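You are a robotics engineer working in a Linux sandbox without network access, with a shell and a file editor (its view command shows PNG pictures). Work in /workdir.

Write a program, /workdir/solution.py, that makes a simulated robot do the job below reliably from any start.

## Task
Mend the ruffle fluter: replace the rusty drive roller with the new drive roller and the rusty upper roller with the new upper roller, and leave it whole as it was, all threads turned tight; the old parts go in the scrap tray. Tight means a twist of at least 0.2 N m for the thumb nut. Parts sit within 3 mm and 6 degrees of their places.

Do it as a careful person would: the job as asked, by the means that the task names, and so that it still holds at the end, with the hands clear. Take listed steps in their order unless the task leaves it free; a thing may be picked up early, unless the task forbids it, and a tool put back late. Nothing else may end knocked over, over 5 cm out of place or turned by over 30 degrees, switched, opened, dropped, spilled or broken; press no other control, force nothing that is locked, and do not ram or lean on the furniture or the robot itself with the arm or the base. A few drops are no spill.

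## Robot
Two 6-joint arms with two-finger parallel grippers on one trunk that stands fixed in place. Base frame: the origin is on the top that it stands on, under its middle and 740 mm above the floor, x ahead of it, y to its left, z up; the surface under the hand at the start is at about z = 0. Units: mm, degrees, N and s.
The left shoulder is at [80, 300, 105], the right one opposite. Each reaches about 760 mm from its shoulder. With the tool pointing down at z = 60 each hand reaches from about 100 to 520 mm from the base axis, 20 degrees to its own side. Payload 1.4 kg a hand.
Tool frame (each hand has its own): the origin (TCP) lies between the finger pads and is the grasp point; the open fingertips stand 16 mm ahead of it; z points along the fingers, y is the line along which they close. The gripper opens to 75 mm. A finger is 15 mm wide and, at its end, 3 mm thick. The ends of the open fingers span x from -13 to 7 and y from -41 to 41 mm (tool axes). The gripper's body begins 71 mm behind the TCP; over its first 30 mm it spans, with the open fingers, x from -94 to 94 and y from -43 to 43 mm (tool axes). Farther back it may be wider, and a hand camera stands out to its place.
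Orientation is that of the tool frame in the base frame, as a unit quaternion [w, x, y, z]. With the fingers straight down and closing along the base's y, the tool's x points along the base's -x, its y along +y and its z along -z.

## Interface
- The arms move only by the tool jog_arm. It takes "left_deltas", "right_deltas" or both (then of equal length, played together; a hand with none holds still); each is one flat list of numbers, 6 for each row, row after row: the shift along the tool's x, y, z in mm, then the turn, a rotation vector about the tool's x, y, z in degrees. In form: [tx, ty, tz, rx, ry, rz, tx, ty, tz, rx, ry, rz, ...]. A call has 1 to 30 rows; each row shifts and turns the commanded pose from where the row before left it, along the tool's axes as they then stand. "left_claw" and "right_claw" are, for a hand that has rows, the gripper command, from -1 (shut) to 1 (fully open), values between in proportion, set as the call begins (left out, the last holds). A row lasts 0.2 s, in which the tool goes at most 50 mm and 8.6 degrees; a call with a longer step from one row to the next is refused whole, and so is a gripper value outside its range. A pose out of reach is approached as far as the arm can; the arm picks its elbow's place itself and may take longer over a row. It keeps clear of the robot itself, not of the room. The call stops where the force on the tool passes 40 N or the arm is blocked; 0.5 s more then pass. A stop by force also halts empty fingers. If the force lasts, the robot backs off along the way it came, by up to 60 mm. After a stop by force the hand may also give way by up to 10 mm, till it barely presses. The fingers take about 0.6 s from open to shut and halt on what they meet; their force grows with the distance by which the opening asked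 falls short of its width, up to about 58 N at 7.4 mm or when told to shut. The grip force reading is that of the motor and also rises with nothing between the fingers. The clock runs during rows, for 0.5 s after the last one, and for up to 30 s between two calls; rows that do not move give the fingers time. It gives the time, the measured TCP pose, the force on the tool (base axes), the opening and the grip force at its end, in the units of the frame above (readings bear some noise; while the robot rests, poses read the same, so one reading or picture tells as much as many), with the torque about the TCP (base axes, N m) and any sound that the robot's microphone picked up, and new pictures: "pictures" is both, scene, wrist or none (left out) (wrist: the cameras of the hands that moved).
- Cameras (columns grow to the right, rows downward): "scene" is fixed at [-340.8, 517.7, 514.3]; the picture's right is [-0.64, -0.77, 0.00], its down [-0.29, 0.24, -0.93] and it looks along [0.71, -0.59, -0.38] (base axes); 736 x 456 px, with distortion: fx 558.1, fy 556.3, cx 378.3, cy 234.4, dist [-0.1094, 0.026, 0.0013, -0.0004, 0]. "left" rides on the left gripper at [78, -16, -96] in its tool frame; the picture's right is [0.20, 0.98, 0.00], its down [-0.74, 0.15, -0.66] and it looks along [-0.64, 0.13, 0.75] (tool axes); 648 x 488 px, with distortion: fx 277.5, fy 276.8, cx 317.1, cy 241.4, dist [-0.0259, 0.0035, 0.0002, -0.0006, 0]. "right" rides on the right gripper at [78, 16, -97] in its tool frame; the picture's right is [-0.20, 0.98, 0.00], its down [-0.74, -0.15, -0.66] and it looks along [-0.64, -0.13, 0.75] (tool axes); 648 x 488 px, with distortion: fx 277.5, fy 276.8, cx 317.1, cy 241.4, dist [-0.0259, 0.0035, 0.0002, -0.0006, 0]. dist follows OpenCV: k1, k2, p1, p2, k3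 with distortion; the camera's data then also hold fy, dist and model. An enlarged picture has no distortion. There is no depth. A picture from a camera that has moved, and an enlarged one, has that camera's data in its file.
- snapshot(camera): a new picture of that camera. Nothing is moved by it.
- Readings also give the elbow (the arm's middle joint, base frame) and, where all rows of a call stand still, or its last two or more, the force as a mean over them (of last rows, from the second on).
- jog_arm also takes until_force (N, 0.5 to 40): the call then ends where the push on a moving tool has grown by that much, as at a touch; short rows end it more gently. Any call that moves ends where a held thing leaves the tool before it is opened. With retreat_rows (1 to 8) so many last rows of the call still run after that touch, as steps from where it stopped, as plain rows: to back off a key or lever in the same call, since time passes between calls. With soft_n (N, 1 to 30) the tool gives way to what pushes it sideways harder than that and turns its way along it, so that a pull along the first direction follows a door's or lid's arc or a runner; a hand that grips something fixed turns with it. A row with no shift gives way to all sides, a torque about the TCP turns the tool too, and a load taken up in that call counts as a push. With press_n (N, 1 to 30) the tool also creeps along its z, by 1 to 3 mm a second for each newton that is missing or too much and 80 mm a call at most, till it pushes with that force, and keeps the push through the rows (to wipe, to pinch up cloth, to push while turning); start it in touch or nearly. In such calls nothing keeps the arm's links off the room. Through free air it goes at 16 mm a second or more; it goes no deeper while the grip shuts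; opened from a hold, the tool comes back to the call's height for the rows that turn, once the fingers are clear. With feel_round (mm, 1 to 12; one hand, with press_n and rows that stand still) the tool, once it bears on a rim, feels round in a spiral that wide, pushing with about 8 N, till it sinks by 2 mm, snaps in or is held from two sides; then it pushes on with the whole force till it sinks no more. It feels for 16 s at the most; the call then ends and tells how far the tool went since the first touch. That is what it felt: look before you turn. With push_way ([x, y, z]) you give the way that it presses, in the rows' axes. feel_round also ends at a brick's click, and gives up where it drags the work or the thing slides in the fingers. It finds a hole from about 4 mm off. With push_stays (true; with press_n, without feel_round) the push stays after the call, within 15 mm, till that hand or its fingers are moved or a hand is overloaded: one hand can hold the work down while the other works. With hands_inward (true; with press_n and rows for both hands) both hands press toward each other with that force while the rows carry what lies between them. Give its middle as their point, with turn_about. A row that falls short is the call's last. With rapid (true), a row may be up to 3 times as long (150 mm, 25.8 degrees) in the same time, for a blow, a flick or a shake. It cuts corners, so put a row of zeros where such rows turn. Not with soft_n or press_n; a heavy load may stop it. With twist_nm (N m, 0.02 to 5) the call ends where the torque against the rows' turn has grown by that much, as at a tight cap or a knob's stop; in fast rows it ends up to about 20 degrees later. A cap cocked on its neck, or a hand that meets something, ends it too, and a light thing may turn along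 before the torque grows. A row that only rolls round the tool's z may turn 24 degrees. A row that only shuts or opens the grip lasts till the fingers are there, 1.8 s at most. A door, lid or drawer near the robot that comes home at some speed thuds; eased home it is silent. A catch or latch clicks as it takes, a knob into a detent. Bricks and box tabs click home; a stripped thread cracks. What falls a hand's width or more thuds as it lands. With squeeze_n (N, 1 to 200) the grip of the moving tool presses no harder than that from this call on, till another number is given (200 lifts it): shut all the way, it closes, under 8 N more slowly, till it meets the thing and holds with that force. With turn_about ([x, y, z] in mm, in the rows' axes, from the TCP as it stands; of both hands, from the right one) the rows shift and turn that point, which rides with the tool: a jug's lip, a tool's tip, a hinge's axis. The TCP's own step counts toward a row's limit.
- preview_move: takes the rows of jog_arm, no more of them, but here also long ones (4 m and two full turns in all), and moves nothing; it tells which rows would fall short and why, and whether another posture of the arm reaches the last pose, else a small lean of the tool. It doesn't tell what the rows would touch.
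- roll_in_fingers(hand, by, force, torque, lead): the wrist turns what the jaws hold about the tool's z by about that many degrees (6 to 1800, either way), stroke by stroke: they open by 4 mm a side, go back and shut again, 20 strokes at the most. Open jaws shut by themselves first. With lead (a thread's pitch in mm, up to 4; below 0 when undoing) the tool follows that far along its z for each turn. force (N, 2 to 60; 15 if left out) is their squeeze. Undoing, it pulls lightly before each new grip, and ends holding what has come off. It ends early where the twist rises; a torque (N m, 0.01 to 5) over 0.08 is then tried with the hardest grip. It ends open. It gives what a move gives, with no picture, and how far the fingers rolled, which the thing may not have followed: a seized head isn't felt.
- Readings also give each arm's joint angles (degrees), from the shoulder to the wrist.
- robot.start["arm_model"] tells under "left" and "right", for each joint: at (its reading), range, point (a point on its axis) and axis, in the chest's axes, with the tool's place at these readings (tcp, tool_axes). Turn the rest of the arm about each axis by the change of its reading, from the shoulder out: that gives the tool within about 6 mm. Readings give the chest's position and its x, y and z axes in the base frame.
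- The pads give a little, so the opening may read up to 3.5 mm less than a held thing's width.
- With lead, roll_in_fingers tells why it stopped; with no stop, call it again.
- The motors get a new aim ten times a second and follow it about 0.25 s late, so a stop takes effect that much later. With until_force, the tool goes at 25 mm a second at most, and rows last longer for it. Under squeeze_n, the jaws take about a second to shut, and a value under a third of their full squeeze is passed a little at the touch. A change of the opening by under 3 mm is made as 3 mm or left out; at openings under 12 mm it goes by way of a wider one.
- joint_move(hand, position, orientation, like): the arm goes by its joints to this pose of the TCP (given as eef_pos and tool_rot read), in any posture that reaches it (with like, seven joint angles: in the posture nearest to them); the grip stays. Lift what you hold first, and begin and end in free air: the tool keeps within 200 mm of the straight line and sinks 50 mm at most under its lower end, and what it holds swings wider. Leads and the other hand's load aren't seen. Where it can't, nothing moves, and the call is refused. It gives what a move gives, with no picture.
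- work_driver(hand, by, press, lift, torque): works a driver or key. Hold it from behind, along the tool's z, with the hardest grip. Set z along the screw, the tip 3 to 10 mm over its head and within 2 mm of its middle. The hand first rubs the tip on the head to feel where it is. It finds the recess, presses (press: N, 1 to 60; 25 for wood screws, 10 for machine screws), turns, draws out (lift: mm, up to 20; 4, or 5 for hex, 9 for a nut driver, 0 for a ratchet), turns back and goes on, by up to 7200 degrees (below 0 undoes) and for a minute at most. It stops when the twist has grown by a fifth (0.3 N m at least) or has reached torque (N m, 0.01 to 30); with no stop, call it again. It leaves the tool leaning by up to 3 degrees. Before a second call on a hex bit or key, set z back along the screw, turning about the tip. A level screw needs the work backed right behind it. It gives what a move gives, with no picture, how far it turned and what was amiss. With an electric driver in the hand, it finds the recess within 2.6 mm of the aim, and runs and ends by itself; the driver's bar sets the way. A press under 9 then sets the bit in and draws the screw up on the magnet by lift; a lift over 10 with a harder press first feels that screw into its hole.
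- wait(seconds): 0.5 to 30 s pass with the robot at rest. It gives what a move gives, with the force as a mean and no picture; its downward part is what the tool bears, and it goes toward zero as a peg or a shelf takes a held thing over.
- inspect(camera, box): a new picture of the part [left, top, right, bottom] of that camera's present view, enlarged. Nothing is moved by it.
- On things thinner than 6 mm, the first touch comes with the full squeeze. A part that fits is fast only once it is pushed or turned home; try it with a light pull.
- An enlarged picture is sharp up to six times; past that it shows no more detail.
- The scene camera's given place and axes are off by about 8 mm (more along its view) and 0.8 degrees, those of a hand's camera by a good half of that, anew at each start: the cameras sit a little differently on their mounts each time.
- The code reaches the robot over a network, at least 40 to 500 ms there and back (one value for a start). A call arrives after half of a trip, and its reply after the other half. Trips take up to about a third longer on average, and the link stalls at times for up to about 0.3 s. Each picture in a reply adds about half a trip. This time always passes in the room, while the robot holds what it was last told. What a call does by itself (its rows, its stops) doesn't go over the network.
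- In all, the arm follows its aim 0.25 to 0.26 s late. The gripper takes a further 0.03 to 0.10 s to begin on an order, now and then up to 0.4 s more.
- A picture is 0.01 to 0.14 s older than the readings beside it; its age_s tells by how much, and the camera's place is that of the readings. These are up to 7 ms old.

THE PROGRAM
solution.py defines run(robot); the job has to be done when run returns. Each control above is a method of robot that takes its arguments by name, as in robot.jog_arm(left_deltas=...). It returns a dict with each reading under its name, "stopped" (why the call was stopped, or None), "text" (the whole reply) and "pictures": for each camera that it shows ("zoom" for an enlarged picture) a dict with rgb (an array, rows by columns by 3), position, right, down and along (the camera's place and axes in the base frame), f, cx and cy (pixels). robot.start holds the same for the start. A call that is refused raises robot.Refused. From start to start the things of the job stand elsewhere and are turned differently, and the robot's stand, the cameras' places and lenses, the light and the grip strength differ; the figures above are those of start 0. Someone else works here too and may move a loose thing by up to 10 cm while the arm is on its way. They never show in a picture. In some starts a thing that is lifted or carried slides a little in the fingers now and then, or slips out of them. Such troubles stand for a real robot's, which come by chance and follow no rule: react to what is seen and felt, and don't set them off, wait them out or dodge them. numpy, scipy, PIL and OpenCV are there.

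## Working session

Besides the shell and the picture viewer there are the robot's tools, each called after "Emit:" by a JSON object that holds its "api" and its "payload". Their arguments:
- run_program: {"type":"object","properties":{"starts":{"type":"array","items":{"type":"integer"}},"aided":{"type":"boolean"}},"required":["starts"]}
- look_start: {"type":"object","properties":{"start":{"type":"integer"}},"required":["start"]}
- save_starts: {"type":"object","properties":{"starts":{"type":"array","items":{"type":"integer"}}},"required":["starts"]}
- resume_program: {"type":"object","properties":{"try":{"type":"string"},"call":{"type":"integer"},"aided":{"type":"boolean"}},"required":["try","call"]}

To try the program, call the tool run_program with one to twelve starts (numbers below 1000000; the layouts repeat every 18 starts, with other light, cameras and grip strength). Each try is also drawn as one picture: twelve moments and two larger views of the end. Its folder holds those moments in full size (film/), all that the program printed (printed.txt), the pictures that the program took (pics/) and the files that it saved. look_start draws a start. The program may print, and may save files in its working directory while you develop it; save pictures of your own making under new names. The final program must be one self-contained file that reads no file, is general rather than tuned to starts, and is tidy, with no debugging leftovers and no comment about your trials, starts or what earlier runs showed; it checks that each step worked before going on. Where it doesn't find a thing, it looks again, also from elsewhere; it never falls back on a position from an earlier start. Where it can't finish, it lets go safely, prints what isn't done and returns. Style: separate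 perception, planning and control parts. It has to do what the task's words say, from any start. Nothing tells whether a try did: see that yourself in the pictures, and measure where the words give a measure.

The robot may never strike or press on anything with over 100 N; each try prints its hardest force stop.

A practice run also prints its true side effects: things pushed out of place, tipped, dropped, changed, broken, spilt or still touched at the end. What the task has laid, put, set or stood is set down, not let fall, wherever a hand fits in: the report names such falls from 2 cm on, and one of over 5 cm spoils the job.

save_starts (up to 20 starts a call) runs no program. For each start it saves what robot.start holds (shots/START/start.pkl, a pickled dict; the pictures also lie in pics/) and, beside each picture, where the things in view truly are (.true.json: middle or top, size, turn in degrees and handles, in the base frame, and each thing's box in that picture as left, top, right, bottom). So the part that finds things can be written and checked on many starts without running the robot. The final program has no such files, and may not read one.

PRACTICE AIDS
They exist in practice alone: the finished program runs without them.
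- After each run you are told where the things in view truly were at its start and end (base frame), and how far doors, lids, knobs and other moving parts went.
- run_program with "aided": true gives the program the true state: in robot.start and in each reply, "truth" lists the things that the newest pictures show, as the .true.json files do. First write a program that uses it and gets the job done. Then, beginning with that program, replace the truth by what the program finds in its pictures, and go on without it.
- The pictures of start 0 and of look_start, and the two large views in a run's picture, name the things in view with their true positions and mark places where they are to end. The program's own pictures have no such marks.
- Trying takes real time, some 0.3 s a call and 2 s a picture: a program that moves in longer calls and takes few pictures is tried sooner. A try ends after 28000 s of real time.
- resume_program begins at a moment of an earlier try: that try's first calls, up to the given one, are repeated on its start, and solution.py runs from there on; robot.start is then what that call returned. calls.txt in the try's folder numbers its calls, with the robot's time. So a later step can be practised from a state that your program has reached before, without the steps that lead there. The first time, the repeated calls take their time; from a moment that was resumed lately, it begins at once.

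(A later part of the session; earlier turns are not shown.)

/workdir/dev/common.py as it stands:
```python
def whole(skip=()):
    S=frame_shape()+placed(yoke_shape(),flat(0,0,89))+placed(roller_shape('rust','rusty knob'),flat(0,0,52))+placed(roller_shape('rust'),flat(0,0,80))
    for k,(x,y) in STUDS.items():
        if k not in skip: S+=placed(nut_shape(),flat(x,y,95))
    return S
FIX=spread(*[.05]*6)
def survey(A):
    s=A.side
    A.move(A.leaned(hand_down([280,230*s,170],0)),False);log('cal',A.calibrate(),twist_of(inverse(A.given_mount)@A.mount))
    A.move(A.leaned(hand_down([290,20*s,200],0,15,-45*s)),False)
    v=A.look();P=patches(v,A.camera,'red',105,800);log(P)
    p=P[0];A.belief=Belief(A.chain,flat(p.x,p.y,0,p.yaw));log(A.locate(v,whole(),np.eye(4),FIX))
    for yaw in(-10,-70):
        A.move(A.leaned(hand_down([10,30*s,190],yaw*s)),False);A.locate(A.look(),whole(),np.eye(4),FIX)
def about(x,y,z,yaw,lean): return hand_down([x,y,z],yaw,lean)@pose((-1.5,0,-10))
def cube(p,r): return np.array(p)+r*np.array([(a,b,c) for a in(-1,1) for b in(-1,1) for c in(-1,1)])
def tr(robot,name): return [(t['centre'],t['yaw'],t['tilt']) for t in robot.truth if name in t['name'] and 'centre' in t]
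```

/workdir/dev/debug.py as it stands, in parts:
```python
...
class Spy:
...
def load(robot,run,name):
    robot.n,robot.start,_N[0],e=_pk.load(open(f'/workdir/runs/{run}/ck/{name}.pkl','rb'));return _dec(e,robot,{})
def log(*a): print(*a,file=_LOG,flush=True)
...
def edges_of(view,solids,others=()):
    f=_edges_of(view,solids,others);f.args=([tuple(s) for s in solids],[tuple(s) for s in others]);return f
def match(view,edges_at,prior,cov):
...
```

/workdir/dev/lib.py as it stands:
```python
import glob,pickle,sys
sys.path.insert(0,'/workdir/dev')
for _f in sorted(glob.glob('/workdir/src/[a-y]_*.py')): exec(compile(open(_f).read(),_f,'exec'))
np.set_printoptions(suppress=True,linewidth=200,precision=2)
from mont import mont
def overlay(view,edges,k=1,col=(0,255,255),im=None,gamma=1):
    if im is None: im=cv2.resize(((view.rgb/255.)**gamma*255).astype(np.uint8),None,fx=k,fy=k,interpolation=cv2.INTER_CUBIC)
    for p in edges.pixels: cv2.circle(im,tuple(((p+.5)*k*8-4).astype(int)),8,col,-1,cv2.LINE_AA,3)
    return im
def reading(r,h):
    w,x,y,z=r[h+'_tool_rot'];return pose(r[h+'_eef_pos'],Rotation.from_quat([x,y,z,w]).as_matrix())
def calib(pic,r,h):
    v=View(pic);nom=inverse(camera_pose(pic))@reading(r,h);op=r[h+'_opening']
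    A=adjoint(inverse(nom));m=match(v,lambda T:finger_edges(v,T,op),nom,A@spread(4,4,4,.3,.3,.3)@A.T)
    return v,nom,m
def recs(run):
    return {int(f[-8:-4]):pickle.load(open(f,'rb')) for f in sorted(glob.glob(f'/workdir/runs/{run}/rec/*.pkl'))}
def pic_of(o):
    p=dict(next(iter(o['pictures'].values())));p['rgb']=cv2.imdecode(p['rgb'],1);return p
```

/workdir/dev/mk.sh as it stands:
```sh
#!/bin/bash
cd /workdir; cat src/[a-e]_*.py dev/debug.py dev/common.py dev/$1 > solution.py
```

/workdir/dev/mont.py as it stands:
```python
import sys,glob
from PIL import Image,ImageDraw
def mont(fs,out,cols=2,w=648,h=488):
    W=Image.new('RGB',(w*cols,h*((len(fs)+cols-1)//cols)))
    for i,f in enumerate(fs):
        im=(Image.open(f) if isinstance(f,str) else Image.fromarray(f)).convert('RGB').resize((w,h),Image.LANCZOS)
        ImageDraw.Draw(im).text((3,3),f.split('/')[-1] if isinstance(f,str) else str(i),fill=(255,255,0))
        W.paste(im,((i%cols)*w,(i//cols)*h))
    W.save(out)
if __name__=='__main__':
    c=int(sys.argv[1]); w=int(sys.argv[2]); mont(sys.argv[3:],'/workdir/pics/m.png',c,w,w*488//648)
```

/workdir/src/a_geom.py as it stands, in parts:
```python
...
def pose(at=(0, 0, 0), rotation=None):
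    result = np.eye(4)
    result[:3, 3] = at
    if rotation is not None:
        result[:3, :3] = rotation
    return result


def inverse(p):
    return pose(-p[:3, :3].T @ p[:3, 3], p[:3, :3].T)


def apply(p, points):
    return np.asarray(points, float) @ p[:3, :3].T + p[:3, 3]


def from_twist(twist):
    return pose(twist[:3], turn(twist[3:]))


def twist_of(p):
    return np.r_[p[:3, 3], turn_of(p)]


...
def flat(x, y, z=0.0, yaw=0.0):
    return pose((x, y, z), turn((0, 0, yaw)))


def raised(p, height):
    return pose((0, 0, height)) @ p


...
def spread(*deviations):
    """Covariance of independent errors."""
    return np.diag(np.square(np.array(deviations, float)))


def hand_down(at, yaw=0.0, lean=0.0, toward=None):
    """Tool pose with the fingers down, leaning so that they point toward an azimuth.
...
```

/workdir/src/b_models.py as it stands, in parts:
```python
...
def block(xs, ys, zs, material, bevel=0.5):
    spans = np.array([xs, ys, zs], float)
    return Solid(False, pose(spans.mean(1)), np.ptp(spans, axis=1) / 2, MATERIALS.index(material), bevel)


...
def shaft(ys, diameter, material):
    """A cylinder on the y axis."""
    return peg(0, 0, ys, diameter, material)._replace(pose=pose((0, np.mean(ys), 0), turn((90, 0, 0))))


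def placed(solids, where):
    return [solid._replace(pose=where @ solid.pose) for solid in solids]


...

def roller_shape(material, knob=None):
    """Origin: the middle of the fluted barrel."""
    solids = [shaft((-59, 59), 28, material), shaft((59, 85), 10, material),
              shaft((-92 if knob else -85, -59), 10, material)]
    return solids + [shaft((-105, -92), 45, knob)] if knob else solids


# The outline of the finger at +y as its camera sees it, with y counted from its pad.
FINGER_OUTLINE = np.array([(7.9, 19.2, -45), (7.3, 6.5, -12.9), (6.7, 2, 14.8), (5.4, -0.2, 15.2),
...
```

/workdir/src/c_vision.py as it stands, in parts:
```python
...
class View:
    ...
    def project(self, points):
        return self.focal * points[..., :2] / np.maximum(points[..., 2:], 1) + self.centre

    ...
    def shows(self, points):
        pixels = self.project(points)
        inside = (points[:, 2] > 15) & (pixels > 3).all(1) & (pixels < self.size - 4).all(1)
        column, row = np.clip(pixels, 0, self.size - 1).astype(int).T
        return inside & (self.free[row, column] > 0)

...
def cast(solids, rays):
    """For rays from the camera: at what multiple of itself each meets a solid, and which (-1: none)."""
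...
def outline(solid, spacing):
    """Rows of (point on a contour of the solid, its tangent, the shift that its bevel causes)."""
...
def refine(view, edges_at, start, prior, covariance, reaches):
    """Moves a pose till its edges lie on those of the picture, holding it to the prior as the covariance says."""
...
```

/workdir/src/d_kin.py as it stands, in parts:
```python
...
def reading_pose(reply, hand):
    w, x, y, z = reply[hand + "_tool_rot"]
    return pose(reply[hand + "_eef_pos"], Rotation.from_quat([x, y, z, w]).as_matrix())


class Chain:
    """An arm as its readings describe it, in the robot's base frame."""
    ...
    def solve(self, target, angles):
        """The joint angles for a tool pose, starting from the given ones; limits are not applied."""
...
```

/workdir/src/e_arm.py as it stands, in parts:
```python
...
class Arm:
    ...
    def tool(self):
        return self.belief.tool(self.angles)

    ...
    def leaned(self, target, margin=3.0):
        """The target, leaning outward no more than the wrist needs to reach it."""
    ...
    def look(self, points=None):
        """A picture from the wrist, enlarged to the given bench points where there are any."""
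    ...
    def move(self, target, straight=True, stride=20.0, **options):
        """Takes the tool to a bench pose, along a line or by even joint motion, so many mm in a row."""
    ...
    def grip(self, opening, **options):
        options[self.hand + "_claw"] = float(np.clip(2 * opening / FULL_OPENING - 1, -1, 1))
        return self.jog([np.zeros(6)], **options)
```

```bash
cd /workdir
ls shots/1/pics; python3 dev/mont.py 3 648 shots/1/pics/*left.png shots/4/pics/*left.png shots/12/pics/*left.png shots/1/pics/*right.png shots/4/pics/*right.png shots/16/pics/*right.png
```

```text
000_left.json
000_left.png
000_left.true.json
000_right.json
000_right.png
000_right.true.json
000_scene.json
000_scene.png
000_scene.true.json
```

View /workdir/pics/m.png

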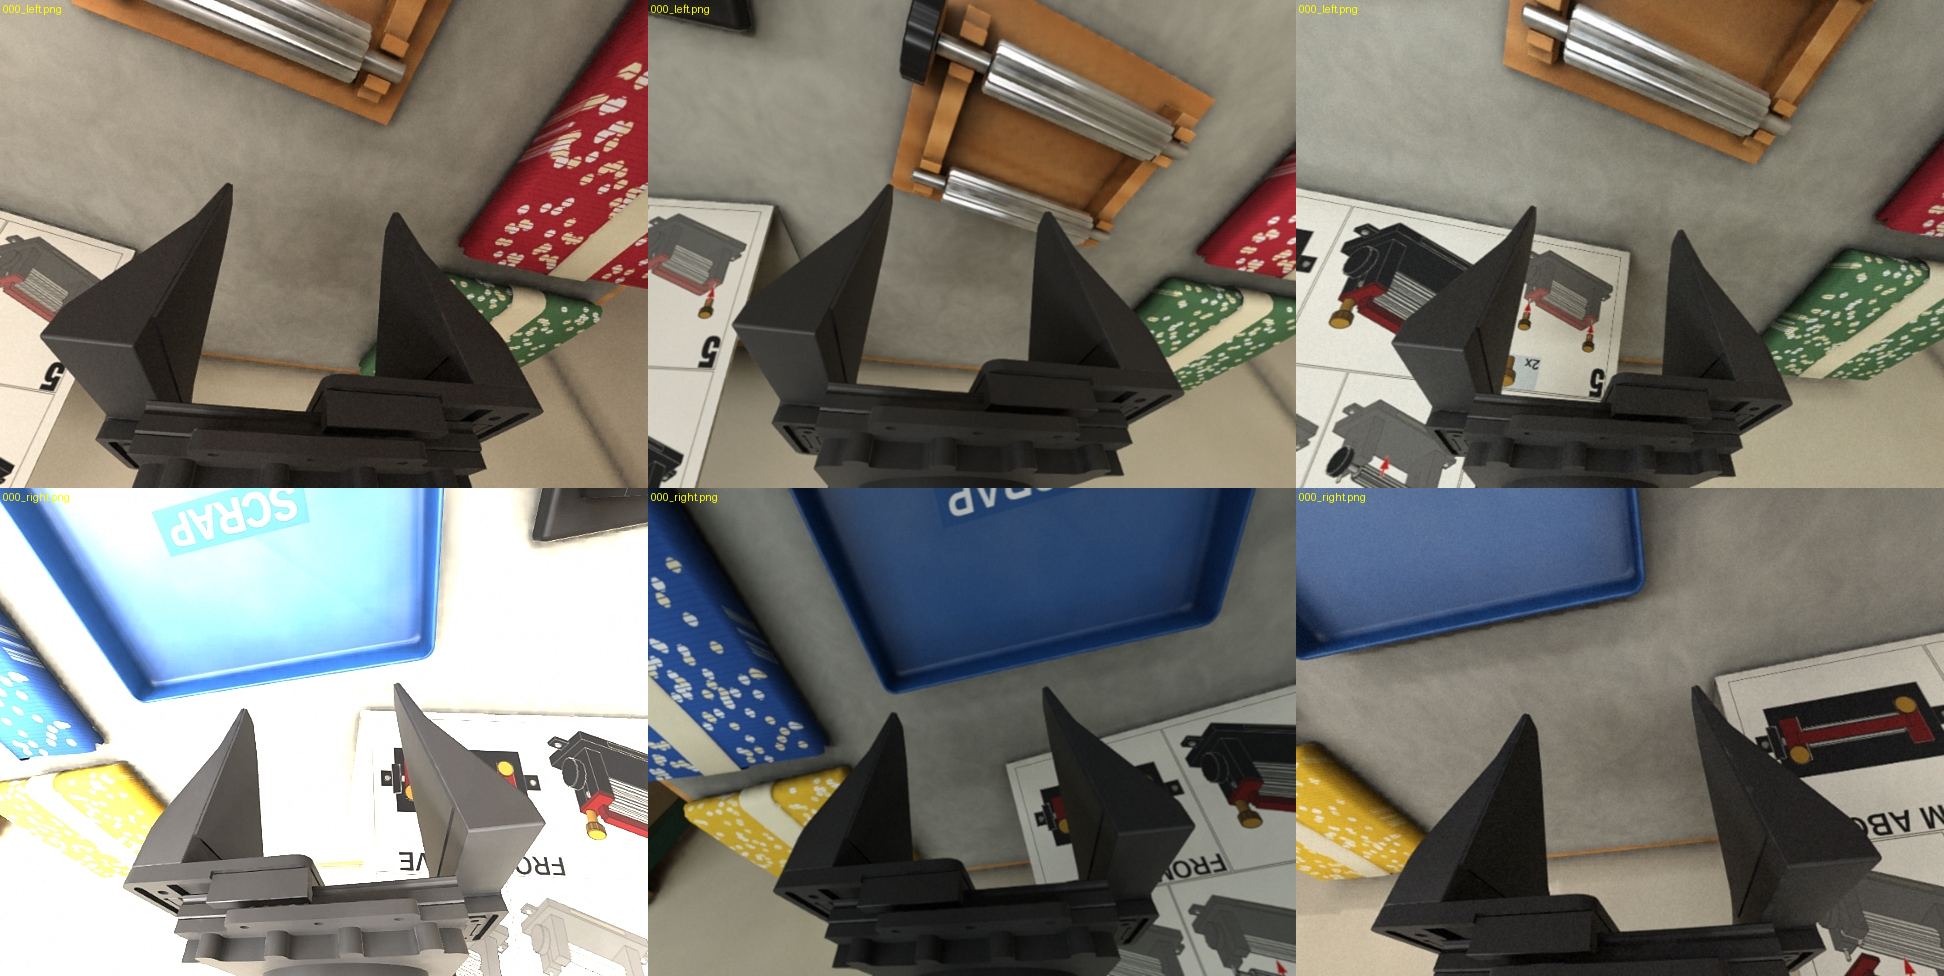

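```bash
cd /workdir && cat > dev/e11.py <<'E'
def dump(A,v,name): _pk.dump((v.rgb,v.focal,v.centre,A.camera,v.free,A.mount),open(f'{name}{A.robot.n:03d}.pkl','wb'))
def run(robot):
    robot=Spy(robot);A=Arm(robot,'left');survey(A)
    T={t['name']:t for t in robot.truth if 'centre' in t}
    A.move(A.leaned(hand_down([30,260,200],0)),False);dump(A,A.look(),'v')
    T.update({t['name']:t for t in robot.truth if 'centre' in t})
    o=np.array(T['fluter yoke']['centre'])*(1,1,0);c=T['roller cradle'];C=flat(*(c['centre']-o)[:2],0,c['yaw']+90);log(C.tolist(),T)
    _pk.dump((C,T,o),open('truth.pkl','wb'))
    for x,y,z,yaw,lean in((-40,0,130,-90,10),(-40,0,70,-90,10),(-40,0,41,-90,10),(40,0,110,-90,10),(0,0,130,-30,10),(0,-30,130,30,10)):
        A.move(raised(A.tool,40)) if A.tool[2,3]<80 else 0
        A.move(A.leaned(C@hand_down([x,y,z],yaw,lean)),z<100)
        if z==70: A.grip(46)
        dump(A,A.look(),'v');dump(A,A.look(apply(C,[(a,b,30) for a in(-75,75) for b in(-110,100)] if z>100 else [(x+a,b,35) for a in(-25,25) for b in(-20,90)])),'v')
E
dev/mk.sh e11.py
```

```text
(no output)
```

Emit:
{"api": "run_program", "payload": {"starts": [4,16], "aided": true}}

```text
start 4: the program ran to its end; ended at 48 s after 31 calls; force stops 0; side effects: none; picture: runs/014_start4/film.png
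truly, at the start (base frame, mm): new drive roller middle [353.0, 344.0, 35.0], turned 171.0 degrees; new upper roller middle [434.0, 341.0, 35.0], turned 171.0 degrees; fluter yoke middle [310.0, 50.0, 101.0], turned -90.0 degrees; thumb nut middle [331.0, -24.0, 112.0], turned -90.0 degrees; rusty drive roller middle [310.0, 40.0, 52.0], turned 179.0 degrees; rusty upper roller middle [310.0, 50.0, 80.0], turned -177.0 degrees; scrap tray top [310.0, -240.0, 4.0], turned -90.0 degrees; roller cradle middle [393.0, 348.0, 19.0], turned -99.0 degrees; scrap tray middle [310.0, -240.0, 15.0], turned -90.0 degrees; fabric remnant middle [345.0, -560.0, 15.0], turned -93.0 degrees; leaflet middle [616.0, -63.0, 133.0], turned -83.0 degrees; fabric remnant middle [625.0, -560.0, 15.0], turned -87.0 degrees; fabric remnant middle [345.0, 660.0, 15.0], turned -88.0 degrees; fabric remnant middle [625.0, 660.0, 15.0], turned -91.0 degrees
truly, at the end (base frame, mm): new drive roller middle [353.0, 344.0, 35.0], turned 171.0 degrees; new upper roller middle [434.0, 341.0, 35.0], turned 171.0 degrees; fluter yoke middle [310.0, 50.0, 101.0], turned -90.0 degrees; thumb nut middle [331.0, -24.0, 112.0], turned -90.0 degrees; rusty drive roller middle [310.0, 40.0, 52.0], turned 179.0 degrees; rusty upper roller middle [310.0, 50.0, 80.0], turned -177.0 degrees; scrap tray top [310.0, -240.0, 4.0], turned -90.0 degrees; roller cradle middle [393.0, 348.0, 19.0], turned -99.0 degrees; scrap tray middle [310.0, -240.0, 15.0], turned -90.0 degrees; fabric remnant middle [345.0, -560.0, 15.0], turned -93.0 degrees; leaflet middle [616.0, -63.0, 133.0], turned -83.0 degrees; fabric remnant middle [345.0, 660.0, 15.0], turned -88.0 degrees; fabric remnant middle [625.0, -560.0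, 15.0], turned -87.0 degrees; fabric remnant middle [625.0, 660.0, 15.0], turned -91.0 degrees

start 16: the program ran to its end; ended at 44 s after 31 calls; force stops 0; side effects: none; picture: runs/014_start16/film.png
truly, at the start (base frame, mm): new drive roller middle [243.0, 156.0, 35.0], turned -145.0 degrees; new upper roller middle [302.0, 210.0, 35.0], turned -145.0 degrees; fluter yoke middle [260.0, -100.0, 101.0], turned -90.0 degrees; thumb nut middle [239.0, -26.0, 112.0], turned -90.0 degrees; thumb nut middle [281.0, -174.0, 112.0], turned -90.0 degrees; rusty drive roller middle [260.0, -110.0, 52.0], turned 179.0 degrees; rusty upper roller middle [260.0, -100.0, 80.0], turned -177.0 degrees; scrap tray top [260.0, -390.0, 4.0], turned -90.0 degrees; roller cradle middle [269.0, 187.0, 19.0], turned -55.0 degrees; scrap tray middle [260.0, -390.0, 15.0], turned -90.0 degrees; fabric remnant middle [295.0, 510.0, 15.0], turned -88.0 degrees; fabric remnant middle [575.0, 510.0, 15.0], turned -91.0 degrees; leaflet middle [538.0, 2.0, 133.0], turned -87.0 degrees; fabric remnant middle [295.0, -710.0, 15.0], turned -93.0 degrees
truly, at the end (base frame, mm): new drive roller middle [243.0, 156.0, 35.0], turned -145.0 degrees; new upper roller middle [302.0, 210.0, 35.0], turned -145.0 degrees; fluter yoke middle [260.0, -100.0, 101.0], turned -90.0 degrees; thumb nut middle [239.0, -26.0, 112.0], turned -90.0 degrees; thumb nut middle [281.0, -174.0, 112.0], turned -90.0 degrees; rusty drive roller middle [260.0, -110.0, 52.0], turned 179.0 degrees; rusty upper roller middle [260.0, -100.0, 80.0], turned -177.0 degrees; scrap tray top [260.0, -390.0, 4.0], turned -90.0 degrees; roller cradle middle [269.0, 187.0, 19.0], turned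 -55.0 degrees; scrap tray middle [260.0, -390.0, 15.0], turned -90.0 degrees; leaflet middle [538.0, 2.0, 133.0], turned -87.0 degrees; fabric remnant middle [295.0, 510.0, 15.0], turned -88.0 degrees; fabric remnant middle [295.0, -710.0, 15.0], turned -93.0 degrees
```

```bash
cd /workdir; ls runs | tail -3; ls -la --time-style=full-iso runs/014*/rec/00{01,20}.pkl; python3 dev/mont.py 3 648 runs/014_start4/pics/0{1[3-9],2,3}*zoom.png; ls runs/014_start4/pics | tr '\n' ' '
```

```text
013_start6
014_start16
014_start4
-rw-r--r-- 1 agent agent   4222 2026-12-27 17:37:39.743150579 +0000 runs/014_start16/rec/0001.pkl
-rw-r--r-- 1 agent agent 119446 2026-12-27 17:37:56.936419027 +0000 runs/014_start16/rec/0020.pkl
-rw-r--r-- 1 agent agent   3850 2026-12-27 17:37:39.800909540 +0000 runs/014_start4/rec/0001.pkl
-rw-r--r-- 1 agent agent 120905 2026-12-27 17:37:57.936880042 +0000 runs/014_start4/rec/0020.pkl
000_left.json 000_left.png 000_right.json 000_right.png 000_scene.json 000_scene.png 002_zoom.json 002_zoom.png 005_left.json 005_left.png 007_left.json 007_left.png 010_left.json 010_left.png 012_left.json 012_left.png 015_left.json 015_left.png 016_zoom.json 016_zoom.png 019_left.json 019_left.png 020_zoom.json 020_zoom.png 024_left.json 024_left.png 025_zoom.json 025_zoom.png 029_left.json 029_left.png 030_zoom.json 030_zoom.png 033_left.json 033_left.png 034_zoom.json 034_zoom.png 036_left.json 036_left.png 037_zoom.json 037_zoom.png 
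```

View /workdir/pics/m.png

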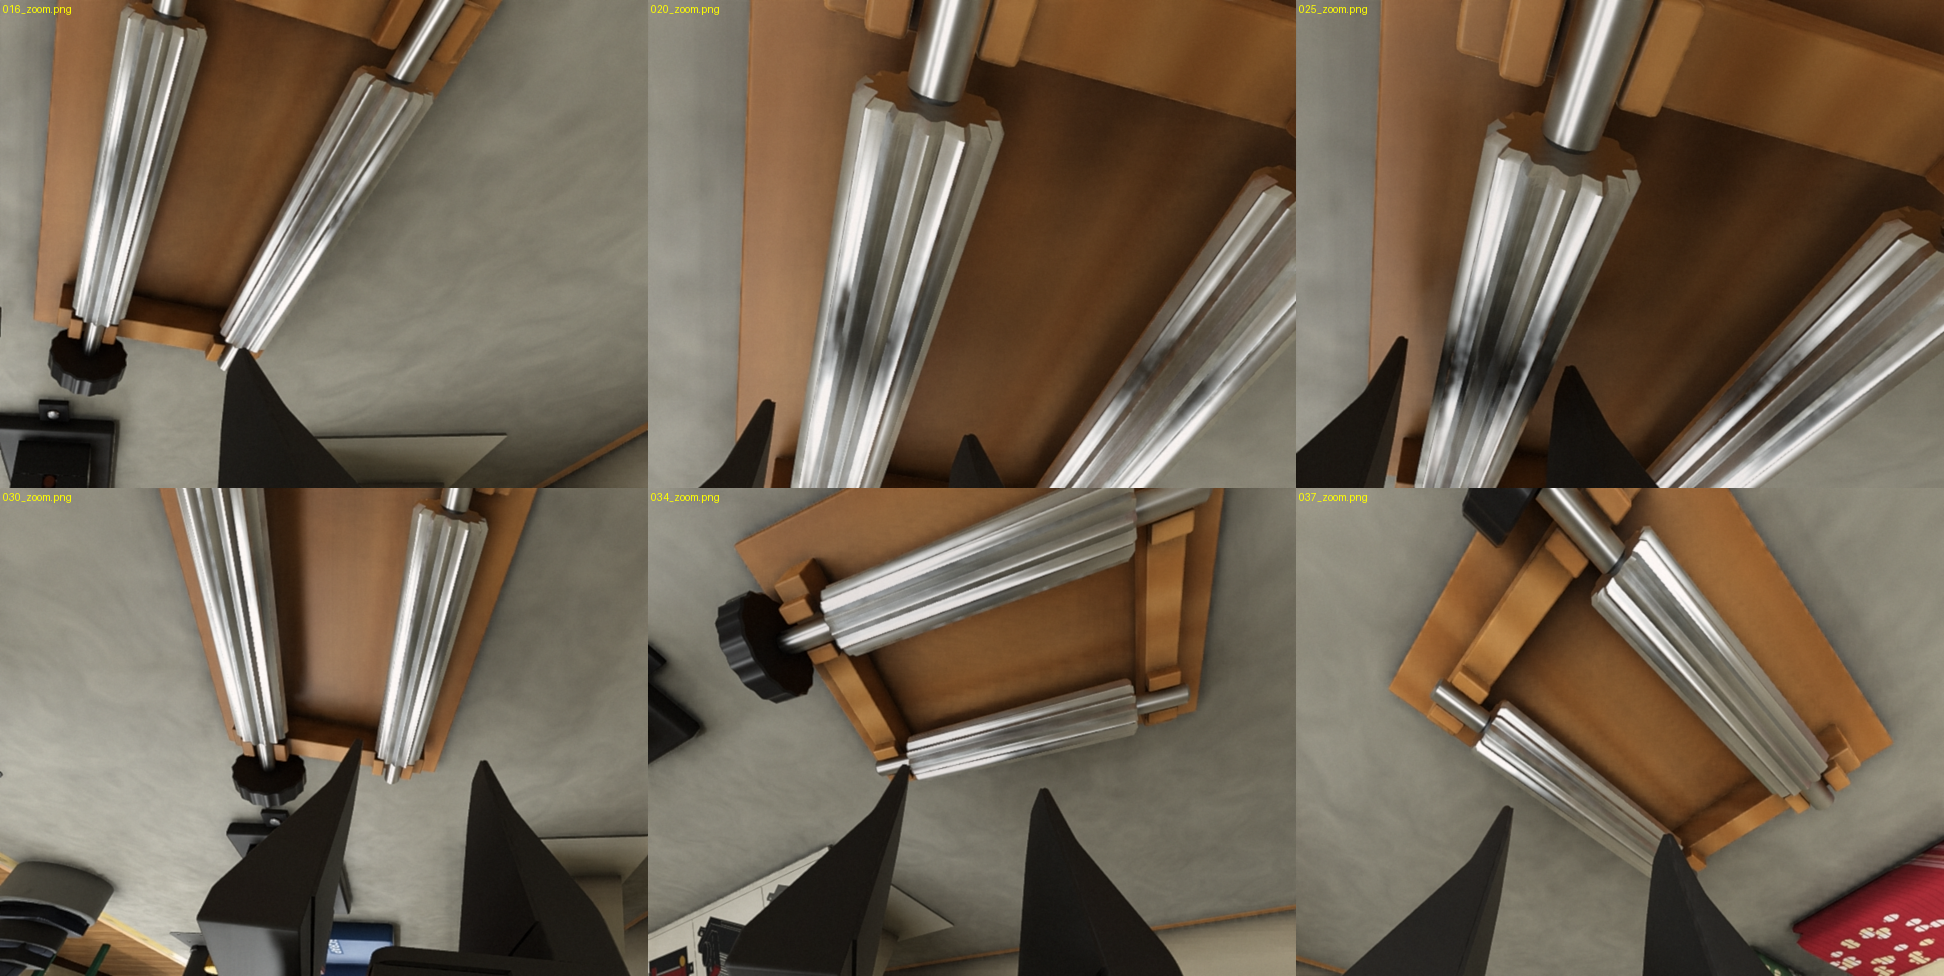

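```bash
cd /workdir && python3 - <<'E'
s=open('src/b_models.py').read()
a=s.index('def roller_shape');b=s.index('# The outline of the finger')
s=s[:a]+'''def roller_shape(material, knob=None, mirrored=None):
    """Origin: the middle of the fluted barrel. The barrel's end faces, if polished, mirror another material."""
    solids = [shaft((-59, 59), 27.7, material), shaft((59, 85), 10, material),
              shaft((-92 if knob else -85, -59), 10, material)]
    if knob:
        solids.append(shaft((-105, -92), 45, knob))
    if mirrored:
        solids += [shaft((59 * end, 59.05 * end), 27.8, mirrored) for end in (-1, 1)]
    return solids


def cradle_shape():
    solids = [block((-75, 75), (-100, 100), (0, 6), "wood")]
    for end in (-1, 1):
        ys = (66 * end, 80 * end)
        solids.append(block((-59, 59), ys, (6, 30), "wood"))
        solids += [block((x - 3, x + 3), ys, (30, 37), "wood") for x in (-49, -31, 31, 49)]
    return solids


def tray_shape():
    solids = [block((-108, 108), (-123, 123), (0, 4), "blue")]
    for end in (-1, 1):
        solids += [block((105 * end, 110 * end), (-120, 120), (0, 30), "blue", 1.5),
                   block((-105, 105), (120 * end, 125 * end), (0, 30), "blue", 1.5)]
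    return solids


'''+s[b:]
open('src/b_models.py','w').write(s)
E
cat >> dev/lib.py <<'E'
def view_of(rgb,f,c,free=None):
    v=object.__new__(View);v.rgb=rgb;v.focal=f;v.centre=c;v.size=np.array(rgb.shape[1::-1]);v.free=np.ones(rgb.shape[:2],np.uint8) if free is None else free;v._blurred={};return v
def wire(v,solids,im=None,col=(255,255,0),k=1):
    if im is None: im=cv2.resize(v.rgb,None,fx=k,fy=k,interpolation=cv2.INTER_CUBIC)
    P=np.vstack([outline(s,1.5)[:,0] for s in solids]);P=P[v.shows(P)];d,_=cast(solids,P);P=P[d>1-.6/P[:,2]]
    for p in v.project(P): cv2.circle(im,tuple(((p+.5)*k*8-4).astype(int)),6,col,-1,cv2.LINE_AA,3)
    return im
E
cat > dev/t7.py <<'E'
from lib import *
run='/workdir/runs/014_start4'
C,T,o=pickle.load(open(run+'/truth.pkl','rb'))
S=cradle_shape()+placed(roller_shape('steel','black','wood'),flat(-40,0,35))+placed(roller_shape('steel',None,'wood'),flat(40,0,35))
ims=[]
for f in sorted(glob.glob(run+'/v*.pkl')):
    rgb,foc,c,cam,free,mount=pickle.load(open(f,'rb'));v=view_of(rgb,foc,c,free)
    m=match(v,edges_of(v,S),inverse(cam)@C,spread(5,5,5,1.5,1.5,2));print(f[-8:],round(m.score,2),m.count,twist_of(inverse(C)@cam@m.pose))
    ims.append(wire(v,placed(S,m.pose)))
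mont([ims[i] for i in(0,2,6,8,10,12)],'/workdir/pics/m.png',3)
E
cd dev; python3 t7.py
```

```text
v010.pkl 0.77 775 [-1.18  4.72  1.59  1.69  0.75  0.61]
v012.pkl 0.68 636 [-4.37  5.43  1.47 -0.08  2.34 -0.07]
v013.pkl 0.72 686 [-4.39  5.36  1.32 -0.01  2.2  -0.15]
v016.pkl 0.63 628 [-4.01  5.47  1.53  0.2   2.02 -0.26]
v017.pkl 0.89 322 [-3.81  5.62  1.59  0.22  1.79 -0.04]
v020.pkl 0.54 551 [-3.81  3.96 -0.66 -0.16  2.81 -0.34]
v021.pkl 0.72 333 [-3.27  4.73  2.17  0.04  0.97 -0.21]
v024.pkl 0.72 647 [-3.59  4.47  0.58  0.05  1.8  -0.03]
v025.pkl 0.68 668 [-3.66  4.08  0.52 -0.21  1.97  0.15]
v027.pkl 0.69 612 [-2.52  5.63  2.71  0.67  1.23  0.23]
v028.pkl 0.72 636 [-2.48  5.66  2.72  0.6   1.21  0.22]
v030.pkl 0.68 698 [-0.5   5.    1.82  1.84  1.03  0.42]
v031.pkl 0.7 719 [-0.61  5.18  1.78  1.78  1.03  0.44]
```

View /workdir/pics/m.png

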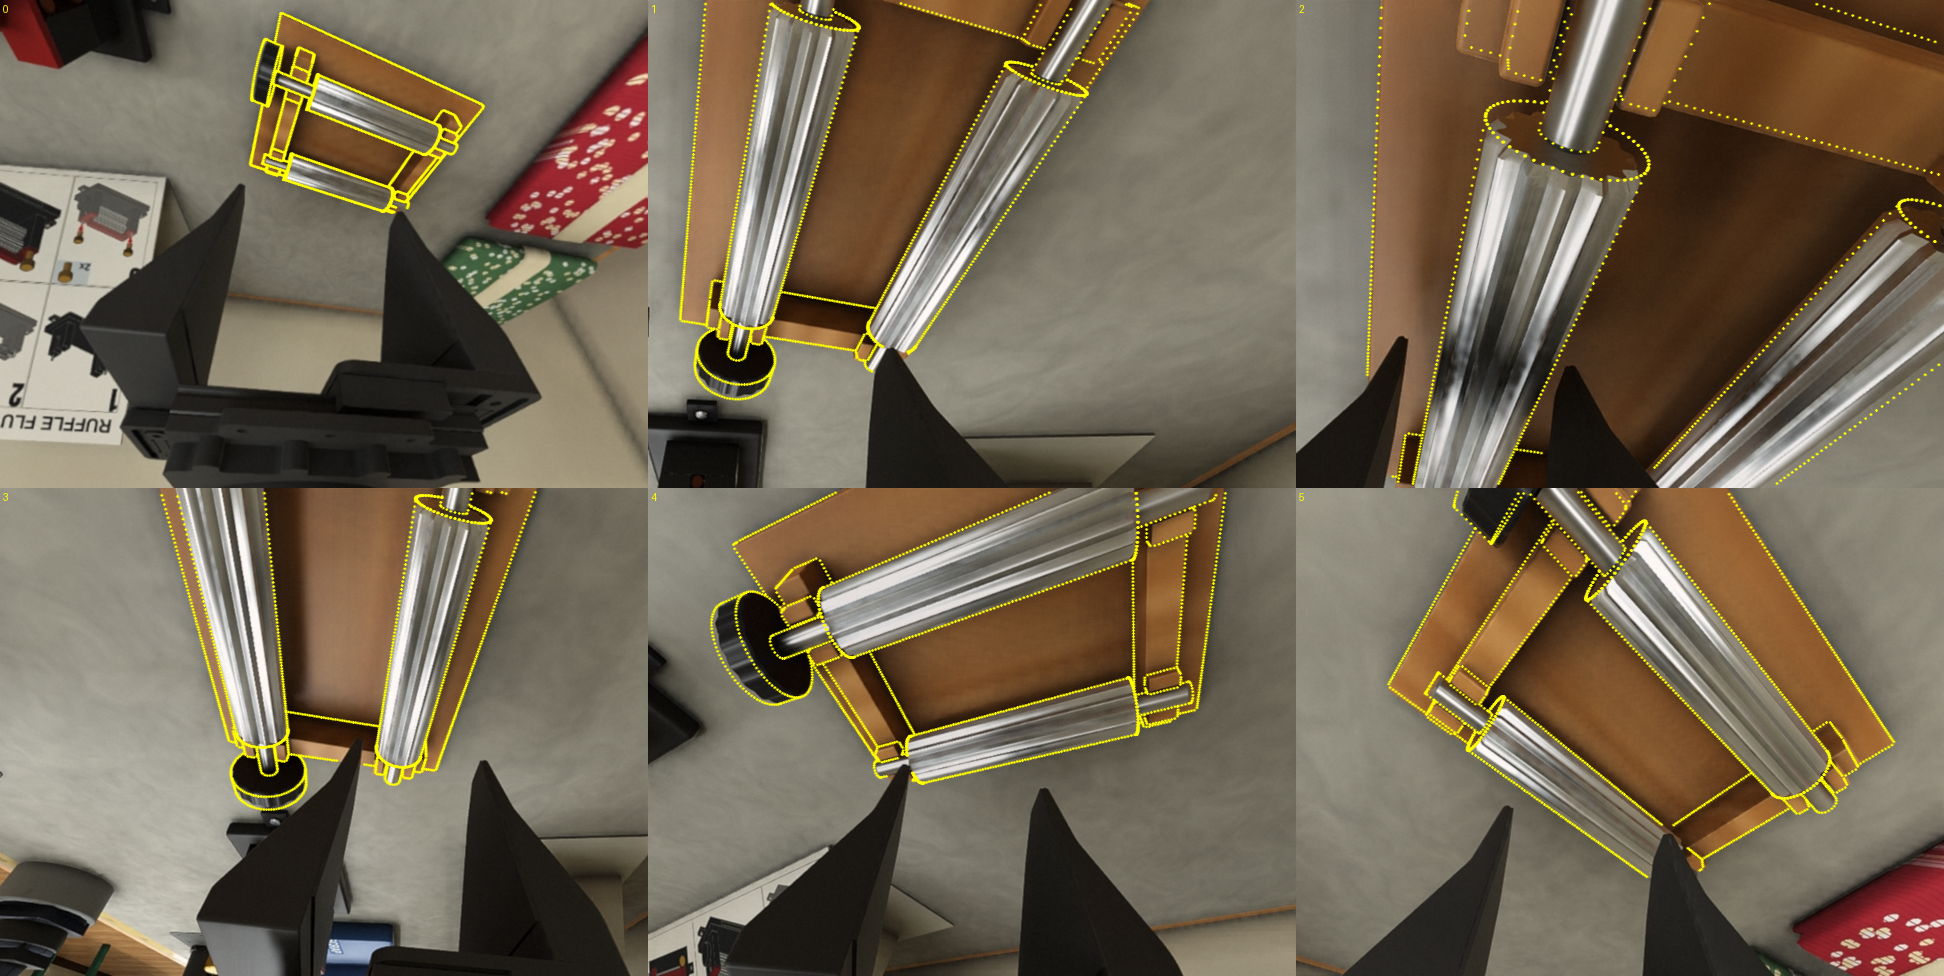

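```bash
cd /workdir/dev && cat > t8.py <<'E'
from lib import *
from scipy.optimize import least_squares
V=[]
for run in('/workdir/runs/014_start4','/workdir/runs/014_start16'):
    C,T,o=pickle.load(open(run+'/truth.pkl','rb'))
    for f in sorted(glob.glob(run+'/v*.pkl')):
        rgb,foc,c,cam,free,mount=pickle.load(open(f,'rb'));V.append([view_of(rgb,foc,c,free),inverse(cam)@C])
def model(p):
    S=[block((-75,75),(-100,100),(0,p['h']),'wood')]+cradle_shape()[1:]
    def R(knob):
        s=[shaft((-p['b'],p['b']),p['d'],'steel'),shaft((59,85),10,'steel'),shaft((-92 if knob else -85,-59),10,'steel')]+[shaft((p['b']*e,(p['b']+.05)*e),p['d']+.1,'wood') for e in(-1,1)]
        return s+([shaft((-p['k1'],-p['k0']),p['kd'],'black')] if knob else [])
    return S+placed(R(1),flat(-p['x'],0,35))+placed(R(0),flat(p['x'],0,35))
p=dict(h=6,x=40,b=59,d=27.7,k0=92,k1=105,kd=45)
cov=spread(5,5,5,1.5,1.5,2)
for v in V: v[1]=match(v[0],edges_of(v[0],model(p)),v[1],cov).pose
def score(p,keep=False):
    t=0
    for v in V:
        m=refine(v[0],edges_of(v[0],model(p)),v[1],v[1],cov,(2,1.2));t+=m.score
        if keep:v[1]=m.pose
    return t/len(V)
for k,vals in dict(h=(4,6,8,10,12),x=(39,39.5,40,40.5,41),d=(26,26.6,27.2,27.8),b=(58,58.5,59,59.5,60),k1=(103,104,105,106),kd=(44,45,46)).items():
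    sc=[score({**p,k:x}) for x in vals];p[k]=vals[int(np.argmax(sc))];print(k,vals,np.round(sc,3).tolist());score(p,True)
E
time python3 t8.py
```

```text
h (4, 6, 8, 10, 12) [0.687, 0.714, 0.736, 0.715, 0.667]
x (39, 39.5, 40, 40.5, 41) [0.659, 0.72, 0.737, 0.7, 0.668]
d (26, 26.6, 27.2, 27.8) [0.602, 0.639, 0.713, 0.735]
b (58, 58.5, 59, 59.5, 60) [0.709, 0.727, 0.735, 0.739, 0.727]
k1 (103, 104, 105, 106) [0.755, 0.75, 0.738, 0.729]
kd (44, 45, 46) [0.761, 0.755, 0.734]
real	0m52.371s
user	0m52.364s
sys	0m0.719s
```

```bash
cd /workdir && python3 - <<'E'
s=open('src/b_models.py').read()
s=s.replace('(0, 6), "wood")]','(0, 8), "wood")]').replace('ys, (6, 30), "wood"','ys, (8, 30), "wood"').replace('shaft((-59, 59), 27.7, material)','shaft((-59.2, 59.2), 27.8, material)').replace('shaft((59 * end, 59.05 * end), 27.8, mirrored)','shaft((59.2 * end, 59.25 * end), 27.9, mirrored)').replace('shaft((-105, -92), 45, knob)','shaft((-104, -92), 44.5, knob)')
open('src/b_models.py','w').write(s)
E
cd dev; cat > t9.py <<'E'
from lib import *
for run,s,lim in(('010_start6',6,19),('014_start4',4,99),('014_start16',16,99)):
    R=recs(run);st=pickle.load(open(f'/workdir/shots/{s}/start.pkl','rb'))
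    C=Chain(st,'left');cmd=reading_pose(st,'left');q=C.rest.copy();qc=q.copy();D=[]
    for k,(n,kw,o) in R.items():
        if n!='jog_arm' or k>lim:continue
        qc0=qc
        for r in np.reshape(kw['left_deltas'],(-1,6)):
            prev=qc;cmd=cmd@from_twist(r);qc=C.solve(cmd,qc)
        q0=q;q=C.solve(reading_pose(o,'left'),q)
        D.append((np.where((abs(qc-qc0)>2)&((qc-prev)*(qc-qc0)>0),np.sign(qc-prev),0),qc-q))
    D=np.array(D);print(run)
    for j in range(6):
        print(j,'+',D[D[:,0,j]>0,1,j].round(2),'-',D[D[:,0,j]<0,1,j].round(2))
E
python3 t9.py
```

```text
010_start6
0 + [0.45 0.16 0.23] - [-0.2]
1 + [0.49 0.86] - [-0.93 -0.86]
2 + [0.31 0.49 0.39] - [-0.46 -0.8 ]
3 + [0.84 0.67] - [-0.65 -0.6 ]
4 + [] - [-0.28 -0.43]
5 + [0.66 0.6 ] - [-0.34 -0.26 -0.28]
014_start4
0 + [0.6  0.47 0.11 0.11 0.31] - [-0.33 -0.25 -0.46 -0.32]
1 + [0.3  0.35 0.64 0.83] - [-0.87 -0.35 -0.66 -0.95 -0.78]
2 + [ 0.3  -0.12  0.14  0.75  0.39  0.26  0.61] - [-0.18 -0.87 -0.35 -0.61]
3 + [0.79 0.81 0.73 0.43 0.61] - [-0.94 -0.42 -1.14 -0.61 -0.66 -0.59]
4 + [0.5  0.38] - [-0.81 -0.93]
5 + [0.62 0.63 0.19 0.05 0.29 0.31] - [-0.65 -0.59 -0.85]
014_start16
0 + [0.36 0.37 0.24 0.31 0.54 0.23 0.6 ] - [-0.32 -0.13]
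1 + [0.66 0.58 0.98 0.73 0.2  0.36 0.3 ] - [-0.76 -0.58 -0.45 -0.49 -0.79 -0.6 ]
2 + [0.64 0.21 0.59 0.3  0.88] - [-0.42  0.03 -0.87 -0.67 -0.24 -0.46 -0.18]
3 + [0.59 0.11 0.5  0.36 0.43 0.64 0.18] - [-0.51 -0.79 -0.45 -0.84]
4 + [0.17 0.3  0.44] - [-0.36 -0.26 -0.16 -0.24]
5 + [0.5  0.39 0.27 0.29 0.41] - [-0.38 -0.47 -0.21 -0.22]
```

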